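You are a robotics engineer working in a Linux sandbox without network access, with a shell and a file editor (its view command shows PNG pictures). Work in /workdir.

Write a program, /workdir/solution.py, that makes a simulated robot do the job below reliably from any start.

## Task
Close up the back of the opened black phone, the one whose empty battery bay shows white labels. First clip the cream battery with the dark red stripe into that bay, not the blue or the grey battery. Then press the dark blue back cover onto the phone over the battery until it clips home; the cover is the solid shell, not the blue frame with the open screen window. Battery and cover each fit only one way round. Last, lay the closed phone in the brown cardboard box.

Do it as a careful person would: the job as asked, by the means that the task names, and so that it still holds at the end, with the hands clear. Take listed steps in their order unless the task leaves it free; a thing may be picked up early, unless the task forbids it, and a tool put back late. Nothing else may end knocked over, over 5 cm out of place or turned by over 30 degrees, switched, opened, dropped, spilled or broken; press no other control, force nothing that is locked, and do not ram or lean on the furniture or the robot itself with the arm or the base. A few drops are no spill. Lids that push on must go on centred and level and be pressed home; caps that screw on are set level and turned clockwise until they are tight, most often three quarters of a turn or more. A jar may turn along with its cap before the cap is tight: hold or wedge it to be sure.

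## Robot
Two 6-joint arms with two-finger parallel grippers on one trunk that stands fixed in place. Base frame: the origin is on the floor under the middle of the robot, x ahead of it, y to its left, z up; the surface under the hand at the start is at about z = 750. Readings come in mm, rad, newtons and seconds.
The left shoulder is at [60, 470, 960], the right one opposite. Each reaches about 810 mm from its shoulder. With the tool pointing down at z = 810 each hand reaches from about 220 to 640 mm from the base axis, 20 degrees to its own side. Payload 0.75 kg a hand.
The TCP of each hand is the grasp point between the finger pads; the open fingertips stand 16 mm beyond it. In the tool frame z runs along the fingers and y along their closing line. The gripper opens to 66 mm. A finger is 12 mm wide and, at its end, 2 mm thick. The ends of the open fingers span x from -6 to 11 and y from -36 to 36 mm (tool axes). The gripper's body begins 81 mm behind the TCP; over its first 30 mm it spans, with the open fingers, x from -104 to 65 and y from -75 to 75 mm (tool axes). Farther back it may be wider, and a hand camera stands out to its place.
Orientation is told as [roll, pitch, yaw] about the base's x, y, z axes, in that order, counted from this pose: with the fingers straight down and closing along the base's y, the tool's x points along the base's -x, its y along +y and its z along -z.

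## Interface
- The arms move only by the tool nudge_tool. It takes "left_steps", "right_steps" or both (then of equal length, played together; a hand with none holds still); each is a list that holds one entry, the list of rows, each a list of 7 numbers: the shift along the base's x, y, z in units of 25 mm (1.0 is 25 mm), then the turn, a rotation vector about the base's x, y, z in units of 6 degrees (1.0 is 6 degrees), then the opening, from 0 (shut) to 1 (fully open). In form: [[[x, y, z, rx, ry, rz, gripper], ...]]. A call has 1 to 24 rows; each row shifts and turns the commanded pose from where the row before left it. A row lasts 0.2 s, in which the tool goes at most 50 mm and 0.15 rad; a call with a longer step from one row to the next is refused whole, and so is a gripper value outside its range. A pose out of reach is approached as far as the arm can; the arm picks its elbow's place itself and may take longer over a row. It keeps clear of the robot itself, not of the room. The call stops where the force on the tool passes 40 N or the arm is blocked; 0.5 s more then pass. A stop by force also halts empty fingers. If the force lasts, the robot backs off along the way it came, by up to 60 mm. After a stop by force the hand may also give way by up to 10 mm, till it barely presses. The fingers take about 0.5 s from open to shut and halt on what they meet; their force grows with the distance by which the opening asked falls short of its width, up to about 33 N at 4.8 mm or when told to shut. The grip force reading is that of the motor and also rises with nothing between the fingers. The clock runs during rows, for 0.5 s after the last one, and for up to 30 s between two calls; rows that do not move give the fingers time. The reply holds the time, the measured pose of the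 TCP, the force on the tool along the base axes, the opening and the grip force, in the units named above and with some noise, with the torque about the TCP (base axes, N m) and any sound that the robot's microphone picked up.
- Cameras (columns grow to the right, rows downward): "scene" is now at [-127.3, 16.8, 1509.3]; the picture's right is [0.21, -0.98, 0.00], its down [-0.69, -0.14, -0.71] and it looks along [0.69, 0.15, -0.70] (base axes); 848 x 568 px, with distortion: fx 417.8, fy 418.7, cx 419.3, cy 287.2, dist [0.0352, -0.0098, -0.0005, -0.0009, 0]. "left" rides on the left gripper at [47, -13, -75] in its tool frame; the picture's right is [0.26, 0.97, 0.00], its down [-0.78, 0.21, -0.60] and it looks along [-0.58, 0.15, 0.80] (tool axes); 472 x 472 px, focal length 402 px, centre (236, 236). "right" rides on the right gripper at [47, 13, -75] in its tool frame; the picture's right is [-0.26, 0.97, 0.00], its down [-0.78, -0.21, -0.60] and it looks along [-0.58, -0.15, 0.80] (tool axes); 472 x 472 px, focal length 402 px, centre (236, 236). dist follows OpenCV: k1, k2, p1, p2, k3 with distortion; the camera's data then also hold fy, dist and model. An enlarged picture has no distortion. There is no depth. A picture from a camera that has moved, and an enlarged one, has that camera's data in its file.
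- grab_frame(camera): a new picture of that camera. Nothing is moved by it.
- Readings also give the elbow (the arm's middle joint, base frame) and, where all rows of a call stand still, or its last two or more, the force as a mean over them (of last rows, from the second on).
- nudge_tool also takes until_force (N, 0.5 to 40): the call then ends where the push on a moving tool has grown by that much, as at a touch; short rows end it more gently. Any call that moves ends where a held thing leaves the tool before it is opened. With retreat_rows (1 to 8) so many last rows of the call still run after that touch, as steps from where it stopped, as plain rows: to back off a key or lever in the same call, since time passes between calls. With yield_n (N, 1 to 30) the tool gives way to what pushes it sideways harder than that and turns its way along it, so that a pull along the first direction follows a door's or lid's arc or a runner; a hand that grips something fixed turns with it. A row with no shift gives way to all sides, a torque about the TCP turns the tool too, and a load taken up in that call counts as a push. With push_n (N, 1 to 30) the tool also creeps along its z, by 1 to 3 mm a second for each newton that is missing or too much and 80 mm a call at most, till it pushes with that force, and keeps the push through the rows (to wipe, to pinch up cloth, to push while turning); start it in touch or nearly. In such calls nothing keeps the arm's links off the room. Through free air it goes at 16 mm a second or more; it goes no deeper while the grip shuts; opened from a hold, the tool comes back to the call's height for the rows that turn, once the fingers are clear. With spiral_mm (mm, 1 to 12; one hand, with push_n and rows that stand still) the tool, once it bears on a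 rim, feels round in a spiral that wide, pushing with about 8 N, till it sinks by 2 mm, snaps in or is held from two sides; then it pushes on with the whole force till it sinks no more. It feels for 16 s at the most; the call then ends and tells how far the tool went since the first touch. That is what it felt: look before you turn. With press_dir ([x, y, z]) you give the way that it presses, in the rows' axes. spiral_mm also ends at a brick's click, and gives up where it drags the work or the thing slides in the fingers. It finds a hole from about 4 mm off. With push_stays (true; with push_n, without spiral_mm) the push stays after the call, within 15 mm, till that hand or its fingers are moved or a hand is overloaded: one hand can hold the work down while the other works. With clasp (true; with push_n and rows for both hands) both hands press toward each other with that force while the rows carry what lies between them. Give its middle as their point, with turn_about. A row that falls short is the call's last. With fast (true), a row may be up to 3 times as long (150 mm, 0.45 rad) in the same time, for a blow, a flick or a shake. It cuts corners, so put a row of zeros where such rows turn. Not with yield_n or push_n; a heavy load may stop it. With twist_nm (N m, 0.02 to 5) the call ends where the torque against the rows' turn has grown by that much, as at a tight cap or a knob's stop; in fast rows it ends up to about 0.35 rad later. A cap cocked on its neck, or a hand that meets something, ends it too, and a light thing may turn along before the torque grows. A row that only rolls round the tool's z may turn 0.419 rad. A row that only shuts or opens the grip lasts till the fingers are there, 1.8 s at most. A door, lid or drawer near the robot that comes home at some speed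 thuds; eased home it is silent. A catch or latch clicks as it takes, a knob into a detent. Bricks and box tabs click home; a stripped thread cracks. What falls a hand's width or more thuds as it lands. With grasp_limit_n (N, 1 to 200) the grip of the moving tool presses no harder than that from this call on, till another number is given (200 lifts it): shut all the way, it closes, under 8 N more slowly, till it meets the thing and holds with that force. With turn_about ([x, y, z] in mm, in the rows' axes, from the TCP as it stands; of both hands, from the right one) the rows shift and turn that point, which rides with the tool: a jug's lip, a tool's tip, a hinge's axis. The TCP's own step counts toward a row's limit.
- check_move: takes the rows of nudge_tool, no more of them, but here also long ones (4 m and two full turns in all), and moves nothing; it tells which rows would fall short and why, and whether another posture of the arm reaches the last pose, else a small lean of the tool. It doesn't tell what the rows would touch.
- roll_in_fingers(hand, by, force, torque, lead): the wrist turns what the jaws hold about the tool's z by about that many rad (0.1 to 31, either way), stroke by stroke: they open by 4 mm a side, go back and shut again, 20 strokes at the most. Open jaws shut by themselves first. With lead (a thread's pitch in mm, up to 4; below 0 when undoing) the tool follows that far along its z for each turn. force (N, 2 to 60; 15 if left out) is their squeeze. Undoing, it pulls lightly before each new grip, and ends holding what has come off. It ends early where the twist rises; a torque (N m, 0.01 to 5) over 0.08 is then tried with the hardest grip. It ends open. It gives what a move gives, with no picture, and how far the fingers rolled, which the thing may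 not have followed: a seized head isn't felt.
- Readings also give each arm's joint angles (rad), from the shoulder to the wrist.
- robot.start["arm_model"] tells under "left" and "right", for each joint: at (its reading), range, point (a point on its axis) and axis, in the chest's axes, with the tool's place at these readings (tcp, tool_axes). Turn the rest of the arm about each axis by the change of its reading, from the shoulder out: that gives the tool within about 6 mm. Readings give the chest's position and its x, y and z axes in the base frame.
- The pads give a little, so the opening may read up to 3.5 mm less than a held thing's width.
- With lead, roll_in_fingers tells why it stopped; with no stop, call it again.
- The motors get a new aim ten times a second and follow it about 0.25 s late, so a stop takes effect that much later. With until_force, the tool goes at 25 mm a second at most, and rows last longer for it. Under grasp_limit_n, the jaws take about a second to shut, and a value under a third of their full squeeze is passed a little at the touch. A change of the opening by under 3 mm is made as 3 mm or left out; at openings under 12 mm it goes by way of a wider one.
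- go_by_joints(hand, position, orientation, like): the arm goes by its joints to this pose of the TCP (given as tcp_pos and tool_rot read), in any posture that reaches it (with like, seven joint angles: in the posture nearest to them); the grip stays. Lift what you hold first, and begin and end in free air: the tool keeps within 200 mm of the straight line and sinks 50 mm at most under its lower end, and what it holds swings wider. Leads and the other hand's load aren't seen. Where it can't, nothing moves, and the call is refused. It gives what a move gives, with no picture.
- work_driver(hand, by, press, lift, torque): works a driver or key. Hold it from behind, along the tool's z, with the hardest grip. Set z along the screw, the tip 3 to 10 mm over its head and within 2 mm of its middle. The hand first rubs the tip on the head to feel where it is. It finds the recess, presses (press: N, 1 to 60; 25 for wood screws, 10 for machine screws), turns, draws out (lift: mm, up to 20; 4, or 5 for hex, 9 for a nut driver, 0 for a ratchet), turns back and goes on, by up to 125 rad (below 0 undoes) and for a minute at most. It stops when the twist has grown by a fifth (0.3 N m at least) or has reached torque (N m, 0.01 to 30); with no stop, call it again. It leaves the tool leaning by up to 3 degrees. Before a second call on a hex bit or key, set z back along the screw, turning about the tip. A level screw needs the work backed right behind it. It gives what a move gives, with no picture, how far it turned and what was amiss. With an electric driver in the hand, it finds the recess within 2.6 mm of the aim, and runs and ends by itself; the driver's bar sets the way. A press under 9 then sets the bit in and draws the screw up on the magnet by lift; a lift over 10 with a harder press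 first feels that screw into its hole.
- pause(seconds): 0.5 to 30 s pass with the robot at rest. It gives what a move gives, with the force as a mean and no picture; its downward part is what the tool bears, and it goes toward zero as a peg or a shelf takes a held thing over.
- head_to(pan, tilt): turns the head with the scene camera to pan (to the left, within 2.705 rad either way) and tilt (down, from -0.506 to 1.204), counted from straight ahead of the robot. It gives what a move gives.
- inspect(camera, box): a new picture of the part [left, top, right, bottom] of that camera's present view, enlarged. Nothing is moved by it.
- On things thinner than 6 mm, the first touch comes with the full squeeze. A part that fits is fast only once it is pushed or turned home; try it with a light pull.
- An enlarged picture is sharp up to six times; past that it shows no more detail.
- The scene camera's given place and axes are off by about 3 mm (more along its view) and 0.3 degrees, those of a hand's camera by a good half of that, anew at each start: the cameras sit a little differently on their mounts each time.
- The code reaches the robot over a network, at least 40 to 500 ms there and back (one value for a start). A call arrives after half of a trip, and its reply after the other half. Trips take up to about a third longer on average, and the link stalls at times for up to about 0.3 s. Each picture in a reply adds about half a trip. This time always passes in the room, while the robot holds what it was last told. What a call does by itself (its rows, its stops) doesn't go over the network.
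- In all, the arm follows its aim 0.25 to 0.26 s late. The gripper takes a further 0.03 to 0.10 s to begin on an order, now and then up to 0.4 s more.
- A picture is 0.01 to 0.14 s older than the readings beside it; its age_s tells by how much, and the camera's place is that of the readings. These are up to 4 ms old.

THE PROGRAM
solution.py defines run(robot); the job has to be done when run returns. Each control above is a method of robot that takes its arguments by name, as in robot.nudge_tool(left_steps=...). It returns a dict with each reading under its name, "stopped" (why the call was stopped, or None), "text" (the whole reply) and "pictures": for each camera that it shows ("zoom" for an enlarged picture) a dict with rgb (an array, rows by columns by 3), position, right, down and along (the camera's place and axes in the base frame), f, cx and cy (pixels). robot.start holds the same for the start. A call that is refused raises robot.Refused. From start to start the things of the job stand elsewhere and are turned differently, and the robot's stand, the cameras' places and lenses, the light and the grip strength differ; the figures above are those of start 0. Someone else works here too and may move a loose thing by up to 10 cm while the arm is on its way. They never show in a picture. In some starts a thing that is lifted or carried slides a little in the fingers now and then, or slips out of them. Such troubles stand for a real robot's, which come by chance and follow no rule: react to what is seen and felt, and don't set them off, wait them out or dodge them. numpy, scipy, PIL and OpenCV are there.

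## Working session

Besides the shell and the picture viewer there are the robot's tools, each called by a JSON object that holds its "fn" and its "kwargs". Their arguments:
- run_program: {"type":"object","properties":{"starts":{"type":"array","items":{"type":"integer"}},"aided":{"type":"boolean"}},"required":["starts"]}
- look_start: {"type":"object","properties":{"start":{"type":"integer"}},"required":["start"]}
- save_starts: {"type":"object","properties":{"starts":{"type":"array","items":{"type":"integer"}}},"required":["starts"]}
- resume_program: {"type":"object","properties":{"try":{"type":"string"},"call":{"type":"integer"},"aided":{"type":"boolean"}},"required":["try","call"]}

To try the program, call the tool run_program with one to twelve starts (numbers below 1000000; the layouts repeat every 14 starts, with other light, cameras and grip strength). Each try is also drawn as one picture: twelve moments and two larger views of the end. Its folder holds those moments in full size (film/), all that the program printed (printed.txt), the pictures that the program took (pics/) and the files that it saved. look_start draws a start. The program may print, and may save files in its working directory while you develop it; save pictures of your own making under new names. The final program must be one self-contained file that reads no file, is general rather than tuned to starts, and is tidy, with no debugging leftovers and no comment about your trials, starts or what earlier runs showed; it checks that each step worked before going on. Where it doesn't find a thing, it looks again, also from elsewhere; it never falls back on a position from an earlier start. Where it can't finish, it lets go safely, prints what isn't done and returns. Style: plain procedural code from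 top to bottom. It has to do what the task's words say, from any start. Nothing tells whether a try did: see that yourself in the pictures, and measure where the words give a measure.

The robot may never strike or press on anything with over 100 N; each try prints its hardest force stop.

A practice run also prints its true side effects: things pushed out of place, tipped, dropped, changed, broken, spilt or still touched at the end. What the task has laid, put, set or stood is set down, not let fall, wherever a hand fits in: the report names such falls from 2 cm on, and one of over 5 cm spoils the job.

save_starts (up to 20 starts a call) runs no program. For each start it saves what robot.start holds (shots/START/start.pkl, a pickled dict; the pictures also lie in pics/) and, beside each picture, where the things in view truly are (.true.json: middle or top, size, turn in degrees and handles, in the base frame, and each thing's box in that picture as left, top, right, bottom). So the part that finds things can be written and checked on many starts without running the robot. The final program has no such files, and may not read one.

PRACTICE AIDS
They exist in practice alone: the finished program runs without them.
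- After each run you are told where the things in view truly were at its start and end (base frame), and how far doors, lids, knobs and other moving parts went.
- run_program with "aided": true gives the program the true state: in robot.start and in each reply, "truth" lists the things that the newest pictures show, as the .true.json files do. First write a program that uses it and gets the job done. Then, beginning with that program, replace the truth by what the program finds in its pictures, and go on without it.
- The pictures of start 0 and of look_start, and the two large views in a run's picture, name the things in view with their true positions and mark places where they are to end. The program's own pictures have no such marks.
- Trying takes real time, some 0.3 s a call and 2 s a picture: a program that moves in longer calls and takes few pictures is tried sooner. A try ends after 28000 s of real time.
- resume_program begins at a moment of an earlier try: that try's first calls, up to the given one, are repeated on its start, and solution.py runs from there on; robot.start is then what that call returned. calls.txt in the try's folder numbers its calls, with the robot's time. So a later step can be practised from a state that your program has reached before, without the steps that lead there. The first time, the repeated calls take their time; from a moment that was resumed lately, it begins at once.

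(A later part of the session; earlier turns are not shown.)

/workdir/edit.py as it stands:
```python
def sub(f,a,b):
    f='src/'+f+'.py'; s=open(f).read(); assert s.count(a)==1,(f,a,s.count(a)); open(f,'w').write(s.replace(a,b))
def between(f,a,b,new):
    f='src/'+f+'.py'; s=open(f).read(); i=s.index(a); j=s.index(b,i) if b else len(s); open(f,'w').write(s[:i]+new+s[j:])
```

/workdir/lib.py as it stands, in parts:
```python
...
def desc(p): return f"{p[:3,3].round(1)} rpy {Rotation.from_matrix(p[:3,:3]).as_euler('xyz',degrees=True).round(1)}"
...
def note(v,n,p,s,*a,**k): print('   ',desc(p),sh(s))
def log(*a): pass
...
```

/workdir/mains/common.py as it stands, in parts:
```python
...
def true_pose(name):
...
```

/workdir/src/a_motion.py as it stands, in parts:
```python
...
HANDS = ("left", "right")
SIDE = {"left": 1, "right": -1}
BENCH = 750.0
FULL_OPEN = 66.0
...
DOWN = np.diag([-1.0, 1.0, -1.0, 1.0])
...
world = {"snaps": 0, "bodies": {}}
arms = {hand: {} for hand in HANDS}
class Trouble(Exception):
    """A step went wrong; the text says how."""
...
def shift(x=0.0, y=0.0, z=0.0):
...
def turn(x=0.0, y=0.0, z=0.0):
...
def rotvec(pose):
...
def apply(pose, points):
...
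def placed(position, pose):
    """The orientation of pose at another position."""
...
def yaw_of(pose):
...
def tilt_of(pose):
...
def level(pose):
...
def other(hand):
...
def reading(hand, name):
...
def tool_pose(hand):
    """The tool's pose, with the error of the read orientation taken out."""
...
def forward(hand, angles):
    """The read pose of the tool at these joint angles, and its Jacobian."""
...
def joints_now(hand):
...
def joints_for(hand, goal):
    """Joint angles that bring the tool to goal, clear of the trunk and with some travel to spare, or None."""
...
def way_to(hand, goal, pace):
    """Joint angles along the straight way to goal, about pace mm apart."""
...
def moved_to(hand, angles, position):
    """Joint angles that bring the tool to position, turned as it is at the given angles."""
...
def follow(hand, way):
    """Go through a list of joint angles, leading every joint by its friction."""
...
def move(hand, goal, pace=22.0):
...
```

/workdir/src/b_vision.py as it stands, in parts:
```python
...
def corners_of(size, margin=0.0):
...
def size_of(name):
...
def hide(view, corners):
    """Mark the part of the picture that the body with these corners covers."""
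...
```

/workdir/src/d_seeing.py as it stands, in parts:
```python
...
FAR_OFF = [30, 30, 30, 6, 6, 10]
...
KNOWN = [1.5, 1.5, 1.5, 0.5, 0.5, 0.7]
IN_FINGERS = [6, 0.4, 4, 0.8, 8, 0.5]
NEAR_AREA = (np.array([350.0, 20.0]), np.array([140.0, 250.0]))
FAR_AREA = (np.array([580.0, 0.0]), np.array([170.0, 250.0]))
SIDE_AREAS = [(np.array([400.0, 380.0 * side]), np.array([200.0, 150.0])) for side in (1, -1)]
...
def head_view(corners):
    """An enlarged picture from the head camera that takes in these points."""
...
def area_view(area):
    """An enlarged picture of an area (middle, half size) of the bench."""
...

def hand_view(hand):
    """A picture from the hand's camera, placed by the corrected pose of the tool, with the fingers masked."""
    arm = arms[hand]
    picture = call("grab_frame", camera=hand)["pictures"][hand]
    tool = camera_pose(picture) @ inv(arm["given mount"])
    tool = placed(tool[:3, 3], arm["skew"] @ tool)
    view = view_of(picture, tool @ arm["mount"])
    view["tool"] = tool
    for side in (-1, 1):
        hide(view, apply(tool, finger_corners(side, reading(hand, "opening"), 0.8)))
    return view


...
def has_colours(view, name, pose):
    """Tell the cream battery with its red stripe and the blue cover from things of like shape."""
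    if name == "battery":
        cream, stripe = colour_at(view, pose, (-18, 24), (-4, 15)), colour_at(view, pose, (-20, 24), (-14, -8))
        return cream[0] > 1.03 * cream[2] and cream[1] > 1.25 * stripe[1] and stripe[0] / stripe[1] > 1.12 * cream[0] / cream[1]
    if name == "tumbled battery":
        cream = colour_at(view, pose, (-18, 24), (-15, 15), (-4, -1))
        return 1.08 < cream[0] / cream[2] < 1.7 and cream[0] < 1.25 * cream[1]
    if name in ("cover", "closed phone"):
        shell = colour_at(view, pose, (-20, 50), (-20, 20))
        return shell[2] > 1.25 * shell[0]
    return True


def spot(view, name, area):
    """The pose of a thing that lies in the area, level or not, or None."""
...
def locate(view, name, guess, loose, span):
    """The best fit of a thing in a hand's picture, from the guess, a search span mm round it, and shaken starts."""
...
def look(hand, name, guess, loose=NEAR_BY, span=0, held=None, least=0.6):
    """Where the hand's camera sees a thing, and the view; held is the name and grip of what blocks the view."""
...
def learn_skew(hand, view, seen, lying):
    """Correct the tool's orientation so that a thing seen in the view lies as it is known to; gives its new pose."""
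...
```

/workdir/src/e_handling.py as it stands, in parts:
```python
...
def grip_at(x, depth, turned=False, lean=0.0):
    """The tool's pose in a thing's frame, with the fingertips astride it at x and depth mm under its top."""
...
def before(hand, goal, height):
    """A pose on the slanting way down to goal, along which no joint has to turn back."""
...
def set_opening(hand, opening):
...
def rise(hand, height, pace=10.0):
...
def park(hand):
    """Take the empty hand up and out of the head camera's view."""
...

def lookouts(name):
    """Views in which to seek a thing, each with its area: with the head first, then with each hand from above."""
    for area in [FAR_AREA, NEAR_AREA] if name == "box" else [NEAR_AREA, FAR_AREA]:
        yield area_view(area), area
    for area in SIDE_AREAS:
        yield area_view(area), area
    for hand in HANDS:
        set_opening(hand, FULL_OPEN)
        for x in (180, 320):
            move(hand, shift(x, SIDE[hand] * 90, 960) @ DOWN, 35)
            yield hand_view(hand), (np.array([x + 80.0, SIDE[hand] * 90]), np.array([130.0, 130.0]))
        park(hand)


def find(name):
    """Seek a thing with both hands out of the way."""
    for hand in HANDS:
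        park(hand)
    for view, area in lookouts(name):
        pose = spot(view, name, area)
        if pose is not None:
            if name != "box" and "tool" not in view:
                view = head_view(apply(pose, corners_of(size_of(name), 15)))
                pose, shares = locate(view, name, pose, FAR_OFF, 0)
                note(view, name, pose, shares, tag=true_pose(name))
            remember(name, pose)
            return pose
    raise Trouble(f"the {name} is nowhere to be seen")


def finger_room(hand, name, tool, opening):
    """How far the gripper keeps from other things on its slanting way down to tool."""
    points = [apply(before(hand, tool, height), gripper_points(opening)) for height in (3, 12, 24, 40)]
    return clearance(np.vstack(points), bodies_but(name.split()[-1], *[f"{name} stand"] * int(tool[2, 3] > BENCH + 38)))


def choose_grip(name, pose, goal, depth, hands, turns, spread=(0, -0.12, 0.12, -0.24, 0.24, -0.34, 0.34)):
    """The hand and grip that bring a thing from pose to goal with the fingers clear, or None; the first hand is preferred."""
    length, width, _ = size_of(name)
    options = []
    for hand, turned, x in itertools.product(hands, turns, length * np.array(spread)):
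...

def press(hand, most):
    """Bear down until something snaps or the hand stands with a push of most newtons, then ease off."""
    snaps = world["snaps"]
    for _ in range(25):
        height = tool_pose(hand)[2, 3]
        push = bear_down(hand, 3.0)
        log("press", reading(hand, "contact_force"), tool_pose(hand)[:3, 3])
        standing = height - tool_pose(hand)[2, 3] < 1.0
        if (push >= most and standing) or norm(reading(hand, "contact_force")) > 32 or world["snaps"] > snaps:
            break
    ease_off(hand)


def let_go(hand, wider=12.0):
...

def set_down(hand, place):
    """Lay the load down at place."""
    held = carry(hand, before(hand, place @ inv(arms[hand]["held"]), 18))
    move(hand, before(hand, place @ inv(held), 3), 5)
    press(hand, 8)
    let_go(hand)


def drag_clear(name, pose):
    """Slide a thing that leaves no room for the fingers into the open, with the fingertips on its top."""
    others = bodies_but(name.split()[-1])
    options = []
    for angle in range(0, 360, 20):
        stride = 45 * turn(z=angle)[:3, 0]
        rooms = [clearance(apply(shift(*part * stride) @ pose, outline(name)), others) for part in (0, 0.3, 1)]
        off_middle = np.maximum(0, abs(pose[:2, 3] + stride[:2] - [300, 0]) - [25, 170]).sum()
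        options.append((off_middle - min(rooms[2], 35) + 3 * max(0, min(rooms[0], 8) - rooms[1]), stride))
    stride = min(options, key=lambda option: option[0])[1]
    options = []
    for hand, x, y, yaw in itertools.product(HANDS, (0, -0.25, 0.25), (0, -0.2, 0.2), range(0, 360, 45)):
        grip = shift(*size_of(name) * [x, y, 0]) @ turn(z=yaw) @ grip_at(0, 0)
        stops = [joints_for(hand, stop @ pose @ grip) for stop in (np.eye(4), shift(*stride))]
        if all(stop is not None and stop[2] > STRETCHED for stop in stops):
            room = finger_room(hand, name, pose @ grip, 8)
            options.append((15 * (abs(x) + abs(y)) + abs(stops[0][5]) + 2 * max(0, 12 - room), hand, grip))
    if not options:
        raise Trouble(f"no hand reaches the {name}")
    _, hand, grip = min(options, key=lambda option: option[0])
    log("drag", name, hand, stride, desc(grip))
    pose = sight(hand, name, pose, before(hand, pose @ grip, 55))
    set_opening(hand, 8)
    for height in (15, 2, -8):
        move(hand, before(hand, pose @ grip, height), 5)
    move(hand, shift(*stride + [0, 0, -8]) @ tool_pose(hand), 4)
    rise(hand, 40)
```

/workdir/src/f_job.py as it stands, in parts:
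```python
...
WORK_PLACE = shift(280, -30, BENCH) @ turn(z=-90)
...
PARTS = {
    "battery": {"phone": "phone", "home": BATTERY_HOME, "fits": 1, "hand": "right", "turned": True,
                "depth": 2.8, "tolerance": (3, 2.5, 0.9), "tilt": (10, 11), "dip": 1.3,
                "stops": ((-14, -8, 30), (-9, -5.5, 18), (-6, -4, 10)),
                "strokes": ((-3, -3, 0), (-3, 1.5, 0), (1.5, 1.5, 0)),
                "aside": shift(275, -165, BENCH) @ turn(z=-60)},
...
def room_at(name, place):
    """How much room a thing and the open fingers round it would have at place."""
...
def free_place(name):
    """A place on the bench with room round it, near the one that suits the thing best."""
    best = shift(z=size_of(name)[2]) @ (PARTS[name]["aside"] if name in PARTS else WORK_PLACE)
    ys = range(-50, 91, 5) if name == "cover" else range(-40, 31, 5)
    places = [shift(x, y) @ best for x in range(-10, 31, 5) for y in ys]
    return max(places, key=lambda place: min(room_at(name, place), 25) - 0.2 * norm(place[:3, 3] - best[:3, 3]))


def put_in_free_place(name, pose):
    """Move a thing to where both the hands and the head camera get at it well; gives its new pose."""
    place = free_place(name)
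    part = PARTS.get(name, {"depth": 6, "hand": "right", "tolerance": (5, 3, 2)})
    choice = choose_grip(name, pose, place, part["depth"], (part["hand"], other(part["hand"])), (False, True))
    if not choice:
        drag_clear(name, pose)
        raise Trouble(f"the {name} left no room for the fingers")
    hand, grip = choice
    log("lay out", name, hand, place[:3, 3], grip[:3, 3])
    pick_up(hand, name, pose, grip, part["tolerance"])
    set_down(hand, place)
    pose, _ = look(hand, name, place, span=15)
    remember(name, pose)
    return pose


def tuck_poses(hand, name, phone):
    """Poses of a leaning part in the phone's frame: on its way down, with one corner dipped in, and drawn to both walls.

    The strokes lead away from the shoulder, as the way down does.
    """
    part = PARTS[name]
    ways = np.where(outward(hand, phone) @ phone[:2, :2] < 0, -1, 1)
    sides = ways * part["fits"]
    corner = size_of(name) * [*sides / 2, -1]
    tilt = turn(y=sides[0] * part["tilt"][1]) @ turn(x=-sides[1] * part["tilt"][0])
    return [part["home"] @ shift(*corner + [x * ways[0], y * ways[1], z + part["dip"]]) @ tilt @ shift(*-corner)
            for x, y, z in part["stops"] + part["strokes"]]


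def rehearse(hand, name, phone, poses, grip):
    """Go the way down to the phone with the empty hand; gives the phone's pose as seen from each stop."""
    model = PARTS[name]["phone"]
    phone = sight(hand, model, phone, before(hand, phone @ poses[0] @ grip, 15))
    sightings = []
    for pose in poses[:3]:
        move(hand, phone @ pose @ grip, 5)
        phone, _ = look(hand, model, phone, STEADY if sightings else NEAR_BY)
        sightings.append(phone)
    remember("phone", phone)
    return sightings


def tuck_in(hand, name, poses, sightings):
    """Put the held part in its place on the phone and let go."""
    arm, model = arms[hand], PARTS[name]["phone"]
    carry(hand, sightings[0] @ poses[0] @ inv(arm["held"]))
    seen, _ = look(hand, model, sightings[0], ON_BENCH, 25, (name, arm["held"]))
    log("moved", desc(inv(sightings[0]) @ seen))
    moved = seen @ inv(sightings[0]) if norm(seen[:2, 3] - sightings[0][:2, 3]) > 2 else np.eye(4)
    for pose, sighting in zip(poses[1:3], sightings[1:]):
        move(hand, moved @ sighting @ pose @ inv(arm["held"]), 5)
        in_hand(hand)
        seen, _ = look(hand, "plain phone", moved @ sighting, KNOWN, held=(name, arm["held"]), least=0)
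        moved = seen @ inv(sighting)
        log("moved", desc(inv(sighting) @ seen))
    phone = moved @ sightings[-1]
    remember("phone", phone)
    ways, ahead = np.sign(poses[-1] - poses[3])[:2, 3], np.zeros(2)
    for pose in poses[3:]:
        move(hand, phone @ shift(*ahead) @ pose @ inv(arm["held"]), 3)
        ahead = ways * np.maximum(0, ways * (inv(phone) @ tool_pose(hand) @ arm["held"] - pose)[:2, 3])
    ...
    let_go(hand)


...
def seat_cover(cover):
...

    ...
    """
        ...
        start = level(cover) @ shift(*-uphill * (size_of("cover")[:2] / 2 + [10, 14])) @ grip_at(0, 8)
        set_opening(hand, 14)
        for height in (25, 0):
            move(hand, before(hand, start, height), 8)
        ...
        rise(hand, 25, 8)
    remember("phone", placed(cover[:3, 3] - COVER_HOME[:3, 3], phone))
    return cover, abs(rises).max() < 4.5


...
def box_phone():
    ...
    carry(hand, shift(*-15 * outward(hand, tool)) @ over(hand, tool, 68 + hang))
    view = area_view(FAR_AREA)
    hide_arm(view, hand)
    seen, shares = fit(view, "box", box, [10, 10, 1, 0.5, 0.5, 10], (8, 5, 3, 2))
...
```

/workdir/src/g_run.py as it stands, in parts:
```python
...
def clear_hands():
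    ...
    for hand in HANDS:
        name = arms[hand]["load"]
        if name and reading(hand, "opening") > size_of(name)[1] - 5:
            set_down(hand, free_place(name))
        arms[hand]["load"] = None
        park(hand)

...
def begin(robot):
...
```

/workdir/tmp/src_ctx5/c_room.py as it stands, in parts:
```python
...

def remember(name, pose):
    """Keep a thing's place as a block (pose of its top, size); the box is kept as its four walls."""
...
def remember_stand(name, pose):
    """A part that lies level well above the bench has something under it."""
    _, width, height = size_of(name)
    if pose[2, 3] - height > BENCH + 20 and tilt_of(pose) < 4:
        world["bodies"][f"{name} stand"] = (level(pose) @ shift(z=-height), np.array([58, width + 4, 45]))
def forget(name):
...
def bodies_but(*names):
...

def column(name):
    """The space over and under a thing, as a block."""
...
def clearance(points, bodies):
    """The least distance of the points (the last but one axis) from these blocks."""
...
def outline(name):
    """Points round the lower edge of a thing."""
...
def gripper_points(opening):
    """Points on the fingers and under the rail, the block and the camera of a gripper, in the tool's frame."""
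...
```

```bash
cd /workdir && python3 - <<'E'
from edit import *
sub('d_seeing','''        return 1.08 < cream[0] / cream[2] < 1.7 and cream[0] < 1.25 * cream[1]''','''        return 1.1 < cream[0] / cream[2] < 1.7 and cream[0] < 1.25 * cream[1] and cream[1] > 0.75 * np.median(view["rgb"])''')
sub('d_seeing','IN_FINGERS = [6, 0.4, 4, 0.8, 8, 0.5]\n','BY_SIDES = [6, 0.4, 4, 0.8, 8, 0.5]\nBY_ENDS = [0.4, 6, 4, 8, 0.8, 0.5]\n')
sub('c_room','''def column(name):''','''def lowest(name, pose):
    return apply(pose, corners_of(size_of(name)))[:, 2].min()


def bodies_round(name, pose):
    """All but the thing itself and the stand that it lies on."""
    own = name.split()[-1]
    return bodies_but(own, f"{own} stand") if lowest(name, pose) > BENCH + 20 else bodies_but(own)


def column(name):''')
sub('c_room','''    _, width, height = size_of(name)
    if pose[2, 3] - height > BENCH + 20 and''','''    _, width, height = size_of(name)
    if lowest(name, pose) > BENCH + 20 and''')
between('e_handling','def lookouts(name):','def press(','''def lookouts(name):
    """Views in which to seek a thing, each with its area: with the head first, then with each hand from above."""
    for area in ([FAR_AREA, NEAR_AREA] if name == "box" else [NEAR_AREA, FAR_AREA]) + SIDE_AREAS:
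        yield area_view(area), area
    for hand in HANDS:
        set_opening(hand, FULL_OPEN)
        for x, yaw, lean in ((180, 0, 0), (320, 0, 0), (520, 180 - 30 * SIDE[hand], 32)):
            if joints_for(hand, tool := shift(x, SIDE[hand] * 90, 950) @ turn(z=yaw) @ turn(y=lean) @ DOWN) is not None:
                move(hand, tool, 35)
                yield hand_view(hand), (np.array([x + 80.0, SIDE[hand] * 90]), np.array([130.0, 130.0]))
        park(hand)


def find(name):
    """Seek a thing with both hands out of the way."""
    for hand in HANDS:
        park(hand)
    for view, area in lookouts(name):
        for model in [name] + ["tumbled battery"] * (name == "battery"):
            pose = spot(hide_box(view, name), model, area)
            if pose is None:
                continue
            if name != "box" and "tool" not in view:
                view = hide_box(head_view(apply(pose, corners_of(size_of(name), 15))), name)
                pose, shares = locate(view, model, pose, FAR_OFF, 0)
                note(view, model, pose, shares, tag=true_pose(name))
            if 40 < tilt_of(pose) < 140:
                ray = pose[:3, 3] - view["pose"][:3, 3]
                pose = shift(*ray * (BENCH - lowest(name, pose)) / ray[2]) @ pose
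            remember(name, pose)
            return pose
    raise Trouble(f"the {name} is nowhere to be seen")


def width_in(name, grip):
    return abs(grip[:3, 1]) @ size_of(name)


def finger_room(hand, tool, opening, bodies):
    """How far the gripper keeps from these bodies on its slanting way down to tool."""
    return clearance(np.vstack([apply(before(hand, tool, height), gripper_points(opening)) for height in (3, 12, 24, 40)]), bodies)


def choose_grip(name, pose, goal, depth, hands, turns, spread=(0, -0.12, 0.12, -0.24, 0.24, -0.34, 0.34)):
    """The hand and grip that bring a thing from pose to goal with the fingers clear, or None; the first hand is preferred."""
    length, width, _ = size_of(name)
    options = []
    for hand, turned, x in itertools.product(hands, turns, length * np.array(spread)):
        grip = grip_at(x, depth, turned)
        stops = [joints_for(hand, stop) for stop in (pose @ grip, before(hand, pose @ grip, 45), shift(z=5) @ goal @ grip)]
        room = finger_room(hand, pose @ grip, min(width + 15, FULL_OPEN), bodies_round(name, pose))
        if room > 2 and all(stop is not None for stop in stops) and abs(pose[2, 1]) < 0.25 and pose[2, 2] > 0.85:
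            cost = 4 * hands.index(hand) + 2 * abs(stops[2][5] - stops[0][5]) + 0.15 * abs(x) + 2 * max(0, 10 - room)
            options.append((cost + 40 * max(0, 0.8 - stops[0][2]), hand, grip))
    return min(options, key=lambda option: option[0])[1:] if options else None


def sight(hand, name, pose, tool, opening=FULL_OPEN):
    """Bring the open hand to the pose tool and find there a thing that lies about at pose."""
    set_opening(hand, opening)
    if tool_pose(hand)[2, 3] < BENCH + 70:
        rise(hand, BENCH + 85 - tool_pose(hand)[2, 3], 20)
    move(hand, tool, 30)
    seen, view = look(hand, name, pose, span=25)
    if norm(seen[:3, 3] - pose[:3, 3]) > 24 or norm(rotvec(seen @ inv(pose))) > 0.3:
        raise Trouble(f"the {name} has been moved")
    if name.endswith("phone") and tilt_of(pose) < 3 and tilt_of(seen) < 8:
        return learn_skew(hand, view, seen, level(pose))
    return seen


def pick_up(hand, name, pose, grip, tolerance):
    """Take a thing that lies about at pose; tolerance is how far the fingers may be off the grip (tool axes)."""
    width = width_in(name, grip)
    pose = sight(hand, name, pose, before(hand, pose @ grip, 55) @ shift(x=max(0, size_of(name)[0] / 2 - 35)), width + 15)
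    for _ in range(6):
        for height in (22, 9, 0):
            move(hand, before(hand, pose @ grip, height), 5)
            pose, view = look(hand, name, pose)
        miss = (inv(pose @ grip) @ view["tool"])[:3, 3]
        log("miss", miss)
        if np.all(abs(miss) < tolerance):
            break
        move(hand, before(hand, pose @ grip, 35), 10)
    else:
        raise Trouble(f"the fingers do not come to the right place at the {name}")
    arms[hand].update(load=name, held=inv(grip @ shift(miss[0], 0, miss[2])), width=width)
    forget(name)
    set_opening(hand, 0)
    if abs(reading(hand, "opening") + 1 - width) > 3.5:
        set_opening(hand, width + 15)
        arms[hand]["load"] = None
        raise Trouble(f"the fingers missed the {name}")
    rise(hand, 16, 6)
    return in_hand(hand)


def holds(hand):
    return arms[hand]["load"] is not None and reading(hand, "opening") > arms[hand]["width"] - 5


def in_hand(hand):
    """Measure anew how the load sits in the fingers: its pose in the tool's frame."""
    arm = arms[hand]
    if not holds(hand):
        raise Trouble(f"the {arm['load']} has slipped out of the fingers")
    pose, view = look(hand, arm["load"], tool_pose(hand) @ arm["held"], BY_SIDES if abs(arm["held"][1, 1]) > 0.7 else BY_ENDS)
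    arm["held"] = inv(view["tool"]) @ pose
    return arm["held"]


def carry(hand, goal):
    """Bring the tool with its load to goal, no higher than it takes to clear what stands in the way."""
    arm = arms[hand]
    way = [joints_now(hand)] + way_to(hand, goal, 16)
    points = np.vstack([apply(arm["held"], outline(arm["load"])), gripper_points(reading(hand, "opening"))])
    heights = np.arange(0, 130, 4)
    needs = []
    for angles in way:
        pose = forward(hand, angles)[0]
        lifted = apply(placed(pose[:3, 3], arm["skew"] @ pose), points) + heights[:, None, None] * [0, 0, 1]
        blocked = (clearance(lifted, bodies_but()) < 11) | (lifted[..., 2].min(axis=1) < BENCH + 11)
        needs.append(heights[blocked].max(initial=-4) + 4)
    steps = np.arange(len(way))
    lifts = (needs - 12 * np.maximum(abs(steps[:, None] - steps) - 1, 0)).max(axis=1)
    stops = [(way[0], lift) for lift in range(12, lifts[0], 12)] + list(zip(way, lifts))
    stops += [(way[-1], lift) for lift in range(0, lifts[-1], 12)[::-1]]
    follow(hand, [moved_to(hand, angles, forward(hand, angles)[0][:3, 3] + [0, 0, lift]) for angles, lift in stops])


''')
between('e_handling','def set_down(',None,'''def set_down(hand, place):
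    """Lay the load down at place, with the fingers pointing straight down."""
    arm = arms[hand]
    tool = place @ inv(arm["held"])
    tool = placed(tool[:3, 3], turn(z=np.degrees(np.arctan2(-tool[0, 1], tool[1, 1]))) @ DOWN)
    tool = shift(z=BENCH - lowest(arm["load"], tool @ arm["held"])) @ tool
    carry(hand, before(hand, tool, 18))
    move(hand, before(hand, tool, 3), 5)
    press(hand, 8)
    let_go(hand)


def shove(hand, start, stride):
    """Lower the nearly shut fingers to the pose start and push along stride."""
    set_opening(hand, 14)
    for height in (25, 0):
        move(hand, before(hand, start, height), 8)
    move(hand, shift(*stride) @ start, 3)
    rise(hand, 25, 8)


def push_clear(name, pose):
    """Push a thing that gives the fingers no hold out into the open, along or across its length."""
    others, points = bodies_round(name, pose), apply(pose, outline(name))
    middle, axis = points.mean(axis=0), pose[:3, np.argmin(abs(pose[2, :2]))]
    options = []
    for hand, quarter, yaw, distance in itertools.product(HANDS, range(0, 360, 90), range(0, 360, 90), (45, 80)):
        frame = shift(*middle) @ turn(z=np.degrees(np.arctan2(axis[1], axis[0])) + quarter)
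        stride = distance * frame[:3, 0]
        start = frame @ shift(apply(inv(frame), points)[:, 0].min() - 15) @ turn(z=yaw) @ grip_at(0, -1)
        stops = [joints_for(hand, stop) for stop in (start, shift(*stride) @ start)]
        if all(stop is not None and stop[2] > 0.75 for stop in stops):
            hand_room = min(finger_room(hand, shift(*part * stride) @ start, 14, others) for part in (0, 0.5, 1))
            rooms = [clearance(points + part * stride, others) for part in (0, 0.2, 0.5, 1)]
            astray = np.maximum(0, abs(middle[:2] + stride[:2] - [300, 0]) - [40, 200]).sum()
            cost = (astray - min(rooms[3], 30) + 8 * max(0, min(rooms[0], 8) - min(rooms[1:]))
                    + 6 * max(0, 8 - hand_room) + 0.1 * distance + abs(stops[0][5]))
            options.append((cost, hand, start, stride, frame @ turn(z=yaw) @ grip_at(-20, -55)))
    if not options:
        raise Trouble(f"no hand reaches the {name}")
    cost, hand, start, stride, lookout = min(options, key=lambda option: option[0])
    log("push clear", name, hand, round(cost), stride, start[:3, 3])
    seen = sight(hand, name, pose, lookout)
    shove(hand, shift(*(seen - pose)[:3, 3]) @ start, stride)


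def edge_grips(name, pose):
    """Grips at the upper edge of a part that lies any way up, the handiest first: (hand, grip, quarter, lean).

    quarter turns the part's frame so that this edge lies at +x; lean is that of the tool in the turned frame.
    """
    options = []
    for hand, quarter, turned, back in itertools.product(HANDS, range(0, 360, 90), (False, True), (0, 20, 40)):
        frame = pose @ turn(z=quarter)
        length, width, height = abs(turn(z=quarter)[:3, :3]) @ size_of(name)
        slope = (np.degrees(np.arctan2(frame[2, 0], frame[2, 2])) + 90) % 360 - 90
        if width > 56 or abs(frame[2, 1]) > 0.45 or not -10 < slope < 190 or back != 20 * np.clip((slope - 100) // 25, 0, 2):
            continue
        depth = 4 * frame[2, 0] ** 2 + (0.3 if height < 6 else 1.5) - back / 20
        grip = turn(z=quarter) @ shift(length / 2 - 6, 0, -height / 2) @ turn(y=slope - back) @ grip_at(0, depth, turned)
        stops = [joints_for(hand, before(hand, pose @ grip, up)) for up in (0, 55)]
        room = finger_room(hand, pose @ grip, min(width + 15, FULL_OPEN), bodies_round(name, pose) + [TRUNK])
        if room > 1 and all(stop is not None and stop[2] > 0.75 for stop in stops):
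            options.append((2 * max(0, 10 - room) + 30 * abs(frame[2, 1]) + abs(stops[0][5]), hand, grip, quarter, slope - back))
    return [option[1:] for option in sorted(options, key=lambda option: option[0])]


def swing_down(name, hand, grip, quarter, lean, place):
    """The tool's poses that stand a part on its far edge and lower it toward lying face up at place, or None."""
    length, _, height = abs(turn(z=quarter)[:3, :3]) @ size_of(name)
    hinge = place @ turn(z=quarter) @ shift(-length / 2, 0, -height)
    first = np.clip(lean - 35, 0, 72)
    held = shift(length / 2, 0, height) @ turn(z=-quarter) @ grip
    tools = [placed(apply(hinge @ turn(y=-slope), [length - 6, 0, height / 2]), hinge @ turn(y=-first) @ shift())
             @ shift(6 - length, 0, -height / 2) @ held for slope in np.linspace(first, min(first, 15), 8)]
    bodies = bodies_but(name.split()[-1]) + [TRUNK]
    fits = []
    for tool in tools:
        points = apply(tool, gripper_points(FULL_OPEN))
        if clearance(points, bodies) < 8 or points[gripper_points(0)[:, 2] < -60, 2].min() < BENCH + 12:
            break
        fits.append(tool)
    stops = [joints_for(hand, tool) for tool in fits + [shift(z=40) @ tools[0]]]
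    return fits if fits and all(stop is not None and stop[2] > 0.75 for stop in stops) else None
''')
sub('c_room','''def remember(name, pose):''','''TRUNK = (shift(0, 0, 860), np.array([400.0, 1200, 860]))


def remember(name, pose):''')
sub('d_seeing','''def hand_view(hand):''','''def hide_box(view, name):
    """The view with the box's walls marked, if it is the closed phone that is sought: it may lie behind them."""
    for body, (pose, size) in world["bodies"].items():
        if name == "closed phone" and body.startswith("box"):
            hide(view, apply(pose, corners_of(size, 2)))
    return view


def hand_view(hand):''')
between('f_job','def put_in_free_place(','def tuck_poses(','''def turn_face_up(name, pose):
    """Take a part that leans, stands or lies upside down by its upper edge, and lay it face up in a free place."""
    model = "tumbled battery" if name == "battery" else name
    for hand, grip, _, _ in edge_grips(name, pose)[:name == "battery"]:
        pose = sight(hand, model, pose, before(hand, pose @ grip, 55) @ shift(x=25))
        pose, view = look(hand, model, pose)
        over = shift(z=-size_of(name)[2]) @ turn(x=180)
        pose = pose if apply(inv(pose), view["pose"][:3, 3])[2] > 0 else pose @ over
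        pose = pose if has_colours(view, name, pose) else pose @ over
        log("face", desc(pose))
    rest = free_place(name)
    places = [shift(x) @ rest @ turn(z=yaw) for yaw in (0, -45, 45, -90, 90, 135, -135, 180) for x in (0, 25)]
    for (hand, grip, quarter, lean), place in itertools.product(edge_grips(name, pose), places):
        tools = room_at(name, place) > 5 and swing_down(name, hand, grip, quarter, lean, place)
        if tools:
            log("swing", hand, quarter, lean, desc(place), len(tools))
            if tool_pose(other(hand))[2, 3] < BENCH + 170:
                park(other(hand))
            pick_up(hand, model, pose, grip, (3.5, 3, 1.3))
            carry(hand, shift(z=14) @ tools[0])
            for tool in tools:
                move(hand, tool, 4)
            let_go(hand)
            return
    push_clear(model, pose)


def put_in_free_place(name, pose):
    """Move a thing to where both the hands and the head camera get at it well; gives its new pose."""
    place = free_place(name)
    part = PARTS.get(name, {"depth": 6, "hand": "right", "tolerance": (5, 3, 2)})
    choice = choose_grip(name, pose, place, part["depth"], (part["hand"], other(part["hand"])), (False, True))
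    if not choice:
        (turn_face_up if name in PARTS else push_clear)(name, pose)
        raise Trouble(f"the {name} gave the fingers no straight hold")
    hand, grip = choice
    log("lay out", name, hand, place[:3, 3], grip[:3, 3])
    pick_up(hand, name, pose, grip, part["tolerance"])
    set_down(hand, place)
    pose, _ = look(hand, name, place, span=15)
    remember(name, pose)
    return pose


''')
sub('f_job','''    carry(hand, sightings[0] @ poses[0] @ inv(arm["held"]))
''','''    carry(hand, sightings[0] @ poses[0] @ inv(arm["held"]))
    in_hand(hand)
''')
sub('f_job','''before(hand, phone @ poses[0] @ grip, 15))''','''before(hand, phone @ poses[0] @ grip, 15), size_of(model)[1] + 15)''')
between('f_job','''        set_opening(hand, 14)
        for height in (25, 0):''','''    remember("phone", placed(cover''','''        shove(hand, start, 12 * level(cover)[:3, :2] @ uphill)
''')
sub('f_job','''    view = area_view(FAR_AREA)
    hide_arm''','''    in_hand(hand)
    view = area_view(FAR_AREA)
    hide_arm''')
sub('g_run','''        name = arms[hand]["load"]
        if name and reading(hand, "opening") > size_of(name)[1] - 5:
            set_down(hand, free_place(name))
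''','''        if holds(hand):
            set_down(hand, free_place(arms[hand]["load"]))
''')
sub('f_job','''    best = shift(z=size_of(name)[2]) @ (PARTS[name]["aside"] if name in PARTS else WORK_PLACE)
''','''    part = PARTS.get(name.split()[-1])
    best = shift(z=size_of(name)[2]) @ (part["aside"] if part else WORK_PLACE)
''')
E
cat > t_swing.py <<'E'
from lib import *
import lib
class R: pass
r=R(); r.start=pickle.load(open(f'shots/12/start.pkl','rb')); begin(r)
def setup():
    world['bodies']={}
    for n,p in (('battery',shift(350,-100,790)),('cover',shift(350,150,784))): remember(n,p); remember_stand(n,p)
    remember('phone',shift(275,-20,760.5)@turn(z=-90)); remember('box',shift(535,0,810)@turn(z=96))
rng=np.random.default_rng(0)
for name,att,xy in [('battery',a,xy) for a in (turn(x=-90),turn(x=90),turn(x=180),turn(x=60),turn(x=-120),turn(y=40),turn(y=-70),turn()) for xy in ((344,-65),(350,-138),(300,-120))]+[('cover',a,(300,90)) for a in (turn(x=180),turn(y=25),turn(x=30))]:
    setup(); pose=shift(*xy,0)@turn(z=rng.uniform(-20,20) if xy[0]>320 else rng.uniform(-90,0))@att; pose=shift(z=BENCH-lowest(name,pose))@pose; remember(name,pose); t=time.time()
    rest=free_place(name); places=[shift(x)@rest@turn(z=yaw) for yaw in (0,-45,45,-90,90,135,-135,180) for x in (0,25)]; G=edge_grips(name,pose); out=None
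    for (hand,grip,q,lean),place in itertools.product(G,places):
        tools=room_at(name,place)>5 and swing_down(name,hand,grip,q,lean,place)
        if tools: out=(hand,q,round(lean),place[:2,3].round(),round(yaw_of(place)),len(tools),round(tilt_of(tools[0]@DOWN))); break
    print(name[:3],np.degrees(rotvec(att)).round(),xy,len(G),out,round(time.time()-t,1))
E
python3 t_swing.py
```

```text
bat [-90.   0.   0.] (344, -65) 2 ('right', 270, 90, array([ 265., -180.]), 30, 8, 35) 0.8
bat [-90.   0.   0.] (350, -138) 2 ('right', 270, 90, array([ 265., -180.]), 30, 8, 35) 0.9
bat [-90.   0.   0.] (300, -120) 2 ('right', 270, 90, array([ 265., -180.]), 30, 8, 35) 0.9
bat [90.  0.  0.] (344, -65) 0 None 0.3
bat [90.  0.  0.] (350, -138) 2 ('right', 90, 90, array([ 265., -180.]), -60, 4, 35) 0.6
bat [90.  0.  0.] (300, -120) 0 None 0.5
bat [180.   0.   0.] (344, -65) 2 None 2.4
bat [180.   0.   0.] (350, -138) 2 None 1.7
bat [180.   0.   0.] (300, -120) 0 None 1.0
bat [60.  0.  0.] (344, -65) 2 ('right', 90, 60, array([ 265., -180.]), -60, 5, 35) 0.4
bat [60.  0.  0.] (350, -138) 0 None 0.5
bat [60.  0.  0.] (300, -120) 2 ('right', 90, 60, array([ 265., -180.]), -60, 1, 35) 0.5
bat [-120.   -0.   -0.] (344, -65) 2 ('right', 270, 120, array([ 265., -180.]), 30, 8, 48) 0.7
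bat [-120.   -0.   -0.] (350, -138) 0 None 0.5
bat [-120.   -0.   -0.] (300, -120) 2 ('right', 270, 120, array([ 265., -180.]), 30, 8, 48) 0.8
bat [ 0. 40.  0.] (344, -65) 0 None 0.4
bat [ 0. 40.  0.] (350, -138) 0 None 0.5
bat [ 0. 40.  0.] (300, -120) 2 ('right', 180, 40, array([ 265., -180.]), 165, 8, 35) 0.8
bat [  0. -70.   0.] (344, -65) 2 ('right', 0, 70, array([ 265., -180.]), -60, 8, 35) 0.6
bat [  0. -70.   0.] (350, -138) 2 ('right', 0, 70, array([ 265., -180.]), -60, 8, 35) 0.6
bat [  0. -70.   0.] (300, -120) 2 ('right', 0, 70, array([ 265., -180.]), -60, 8, 35) 0.7
bat [0. 0. 0.] (344, -65) 2 ('right', 90, 0, array([ 265., -180.]), -60, 8, 0) 1.0
bat [0. 0. 0.] (350, -138) 2 ('right', 270, 0, array([ 290., -180.]), -60, 8, 0) 1.5
bat [0. 0. 0.] (300, -120) 3 ('right', 270, 0, array([ 290., -180.]), -60, 8, 0) 1.4
cov [180.   0.   0.] (300, 90) 0 None 1.1
cov [ 0. 25.  0.] (300, 90) 1 ('left', 180, 25, array([260., 200.]), -120, 8, 25) 1.0
cov [30.  0.  0.] (300, 90) 0 None 0.6
```

```bash
cd /workdir && ls src mains && wc -l src/*.py && cat build.sh && cat edit.py
```

```text
mains:
bat1.py
bat2.py
box1.py
common.py
cov1.py
cov2.py
false1.py
false2.py
fine_test.py
flow1.py
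flow2.py
full.py
joint_test.py
motion_test.py
noise_test.py
orbit.py
peek.py
peek2.py
press1.py
probe.py
res.py
res2.py
seat1.py
shape.py
stretch.py
survey_data.py

src:
a_motion.py
b_vision.py
c_room.py
d_seeing.py
e_handling.py
f_job.py
g_run.py
  269 src/a_motion.py
  258 src/b_vision.py
   70 src/c_room.py
  155 src/d_seeing.py
  271 src/e_handling.py
  300 src/f_job.py
   62 src/g_run.py
 1385 total
#!/bin/bash
cd /workdir
if [ -n "$1" ]; then cat src/[a-y]_*.py mains/common.py "$@" > solution.py
else cat src/[a-z]_*.py | grep -vE '^\s*(log|note|keep)\(' > solution.py; fi
python3 -m py_compile solution.py
def sub(f,a,b):
    f='src/'+f+'.py'; s=open(f).read(); assert s.count(a)==1,(f,a,s.count(a)); open(f,'w').write(s.replace(a,b))
def between(f,a,b,new):
    f='src/'+f+'.py'; s=open(f).read(); i=s.index(a); j=s.index(b,i) if b else len(s); open(f,'w').write(s[:i]+new+s[j:])
```

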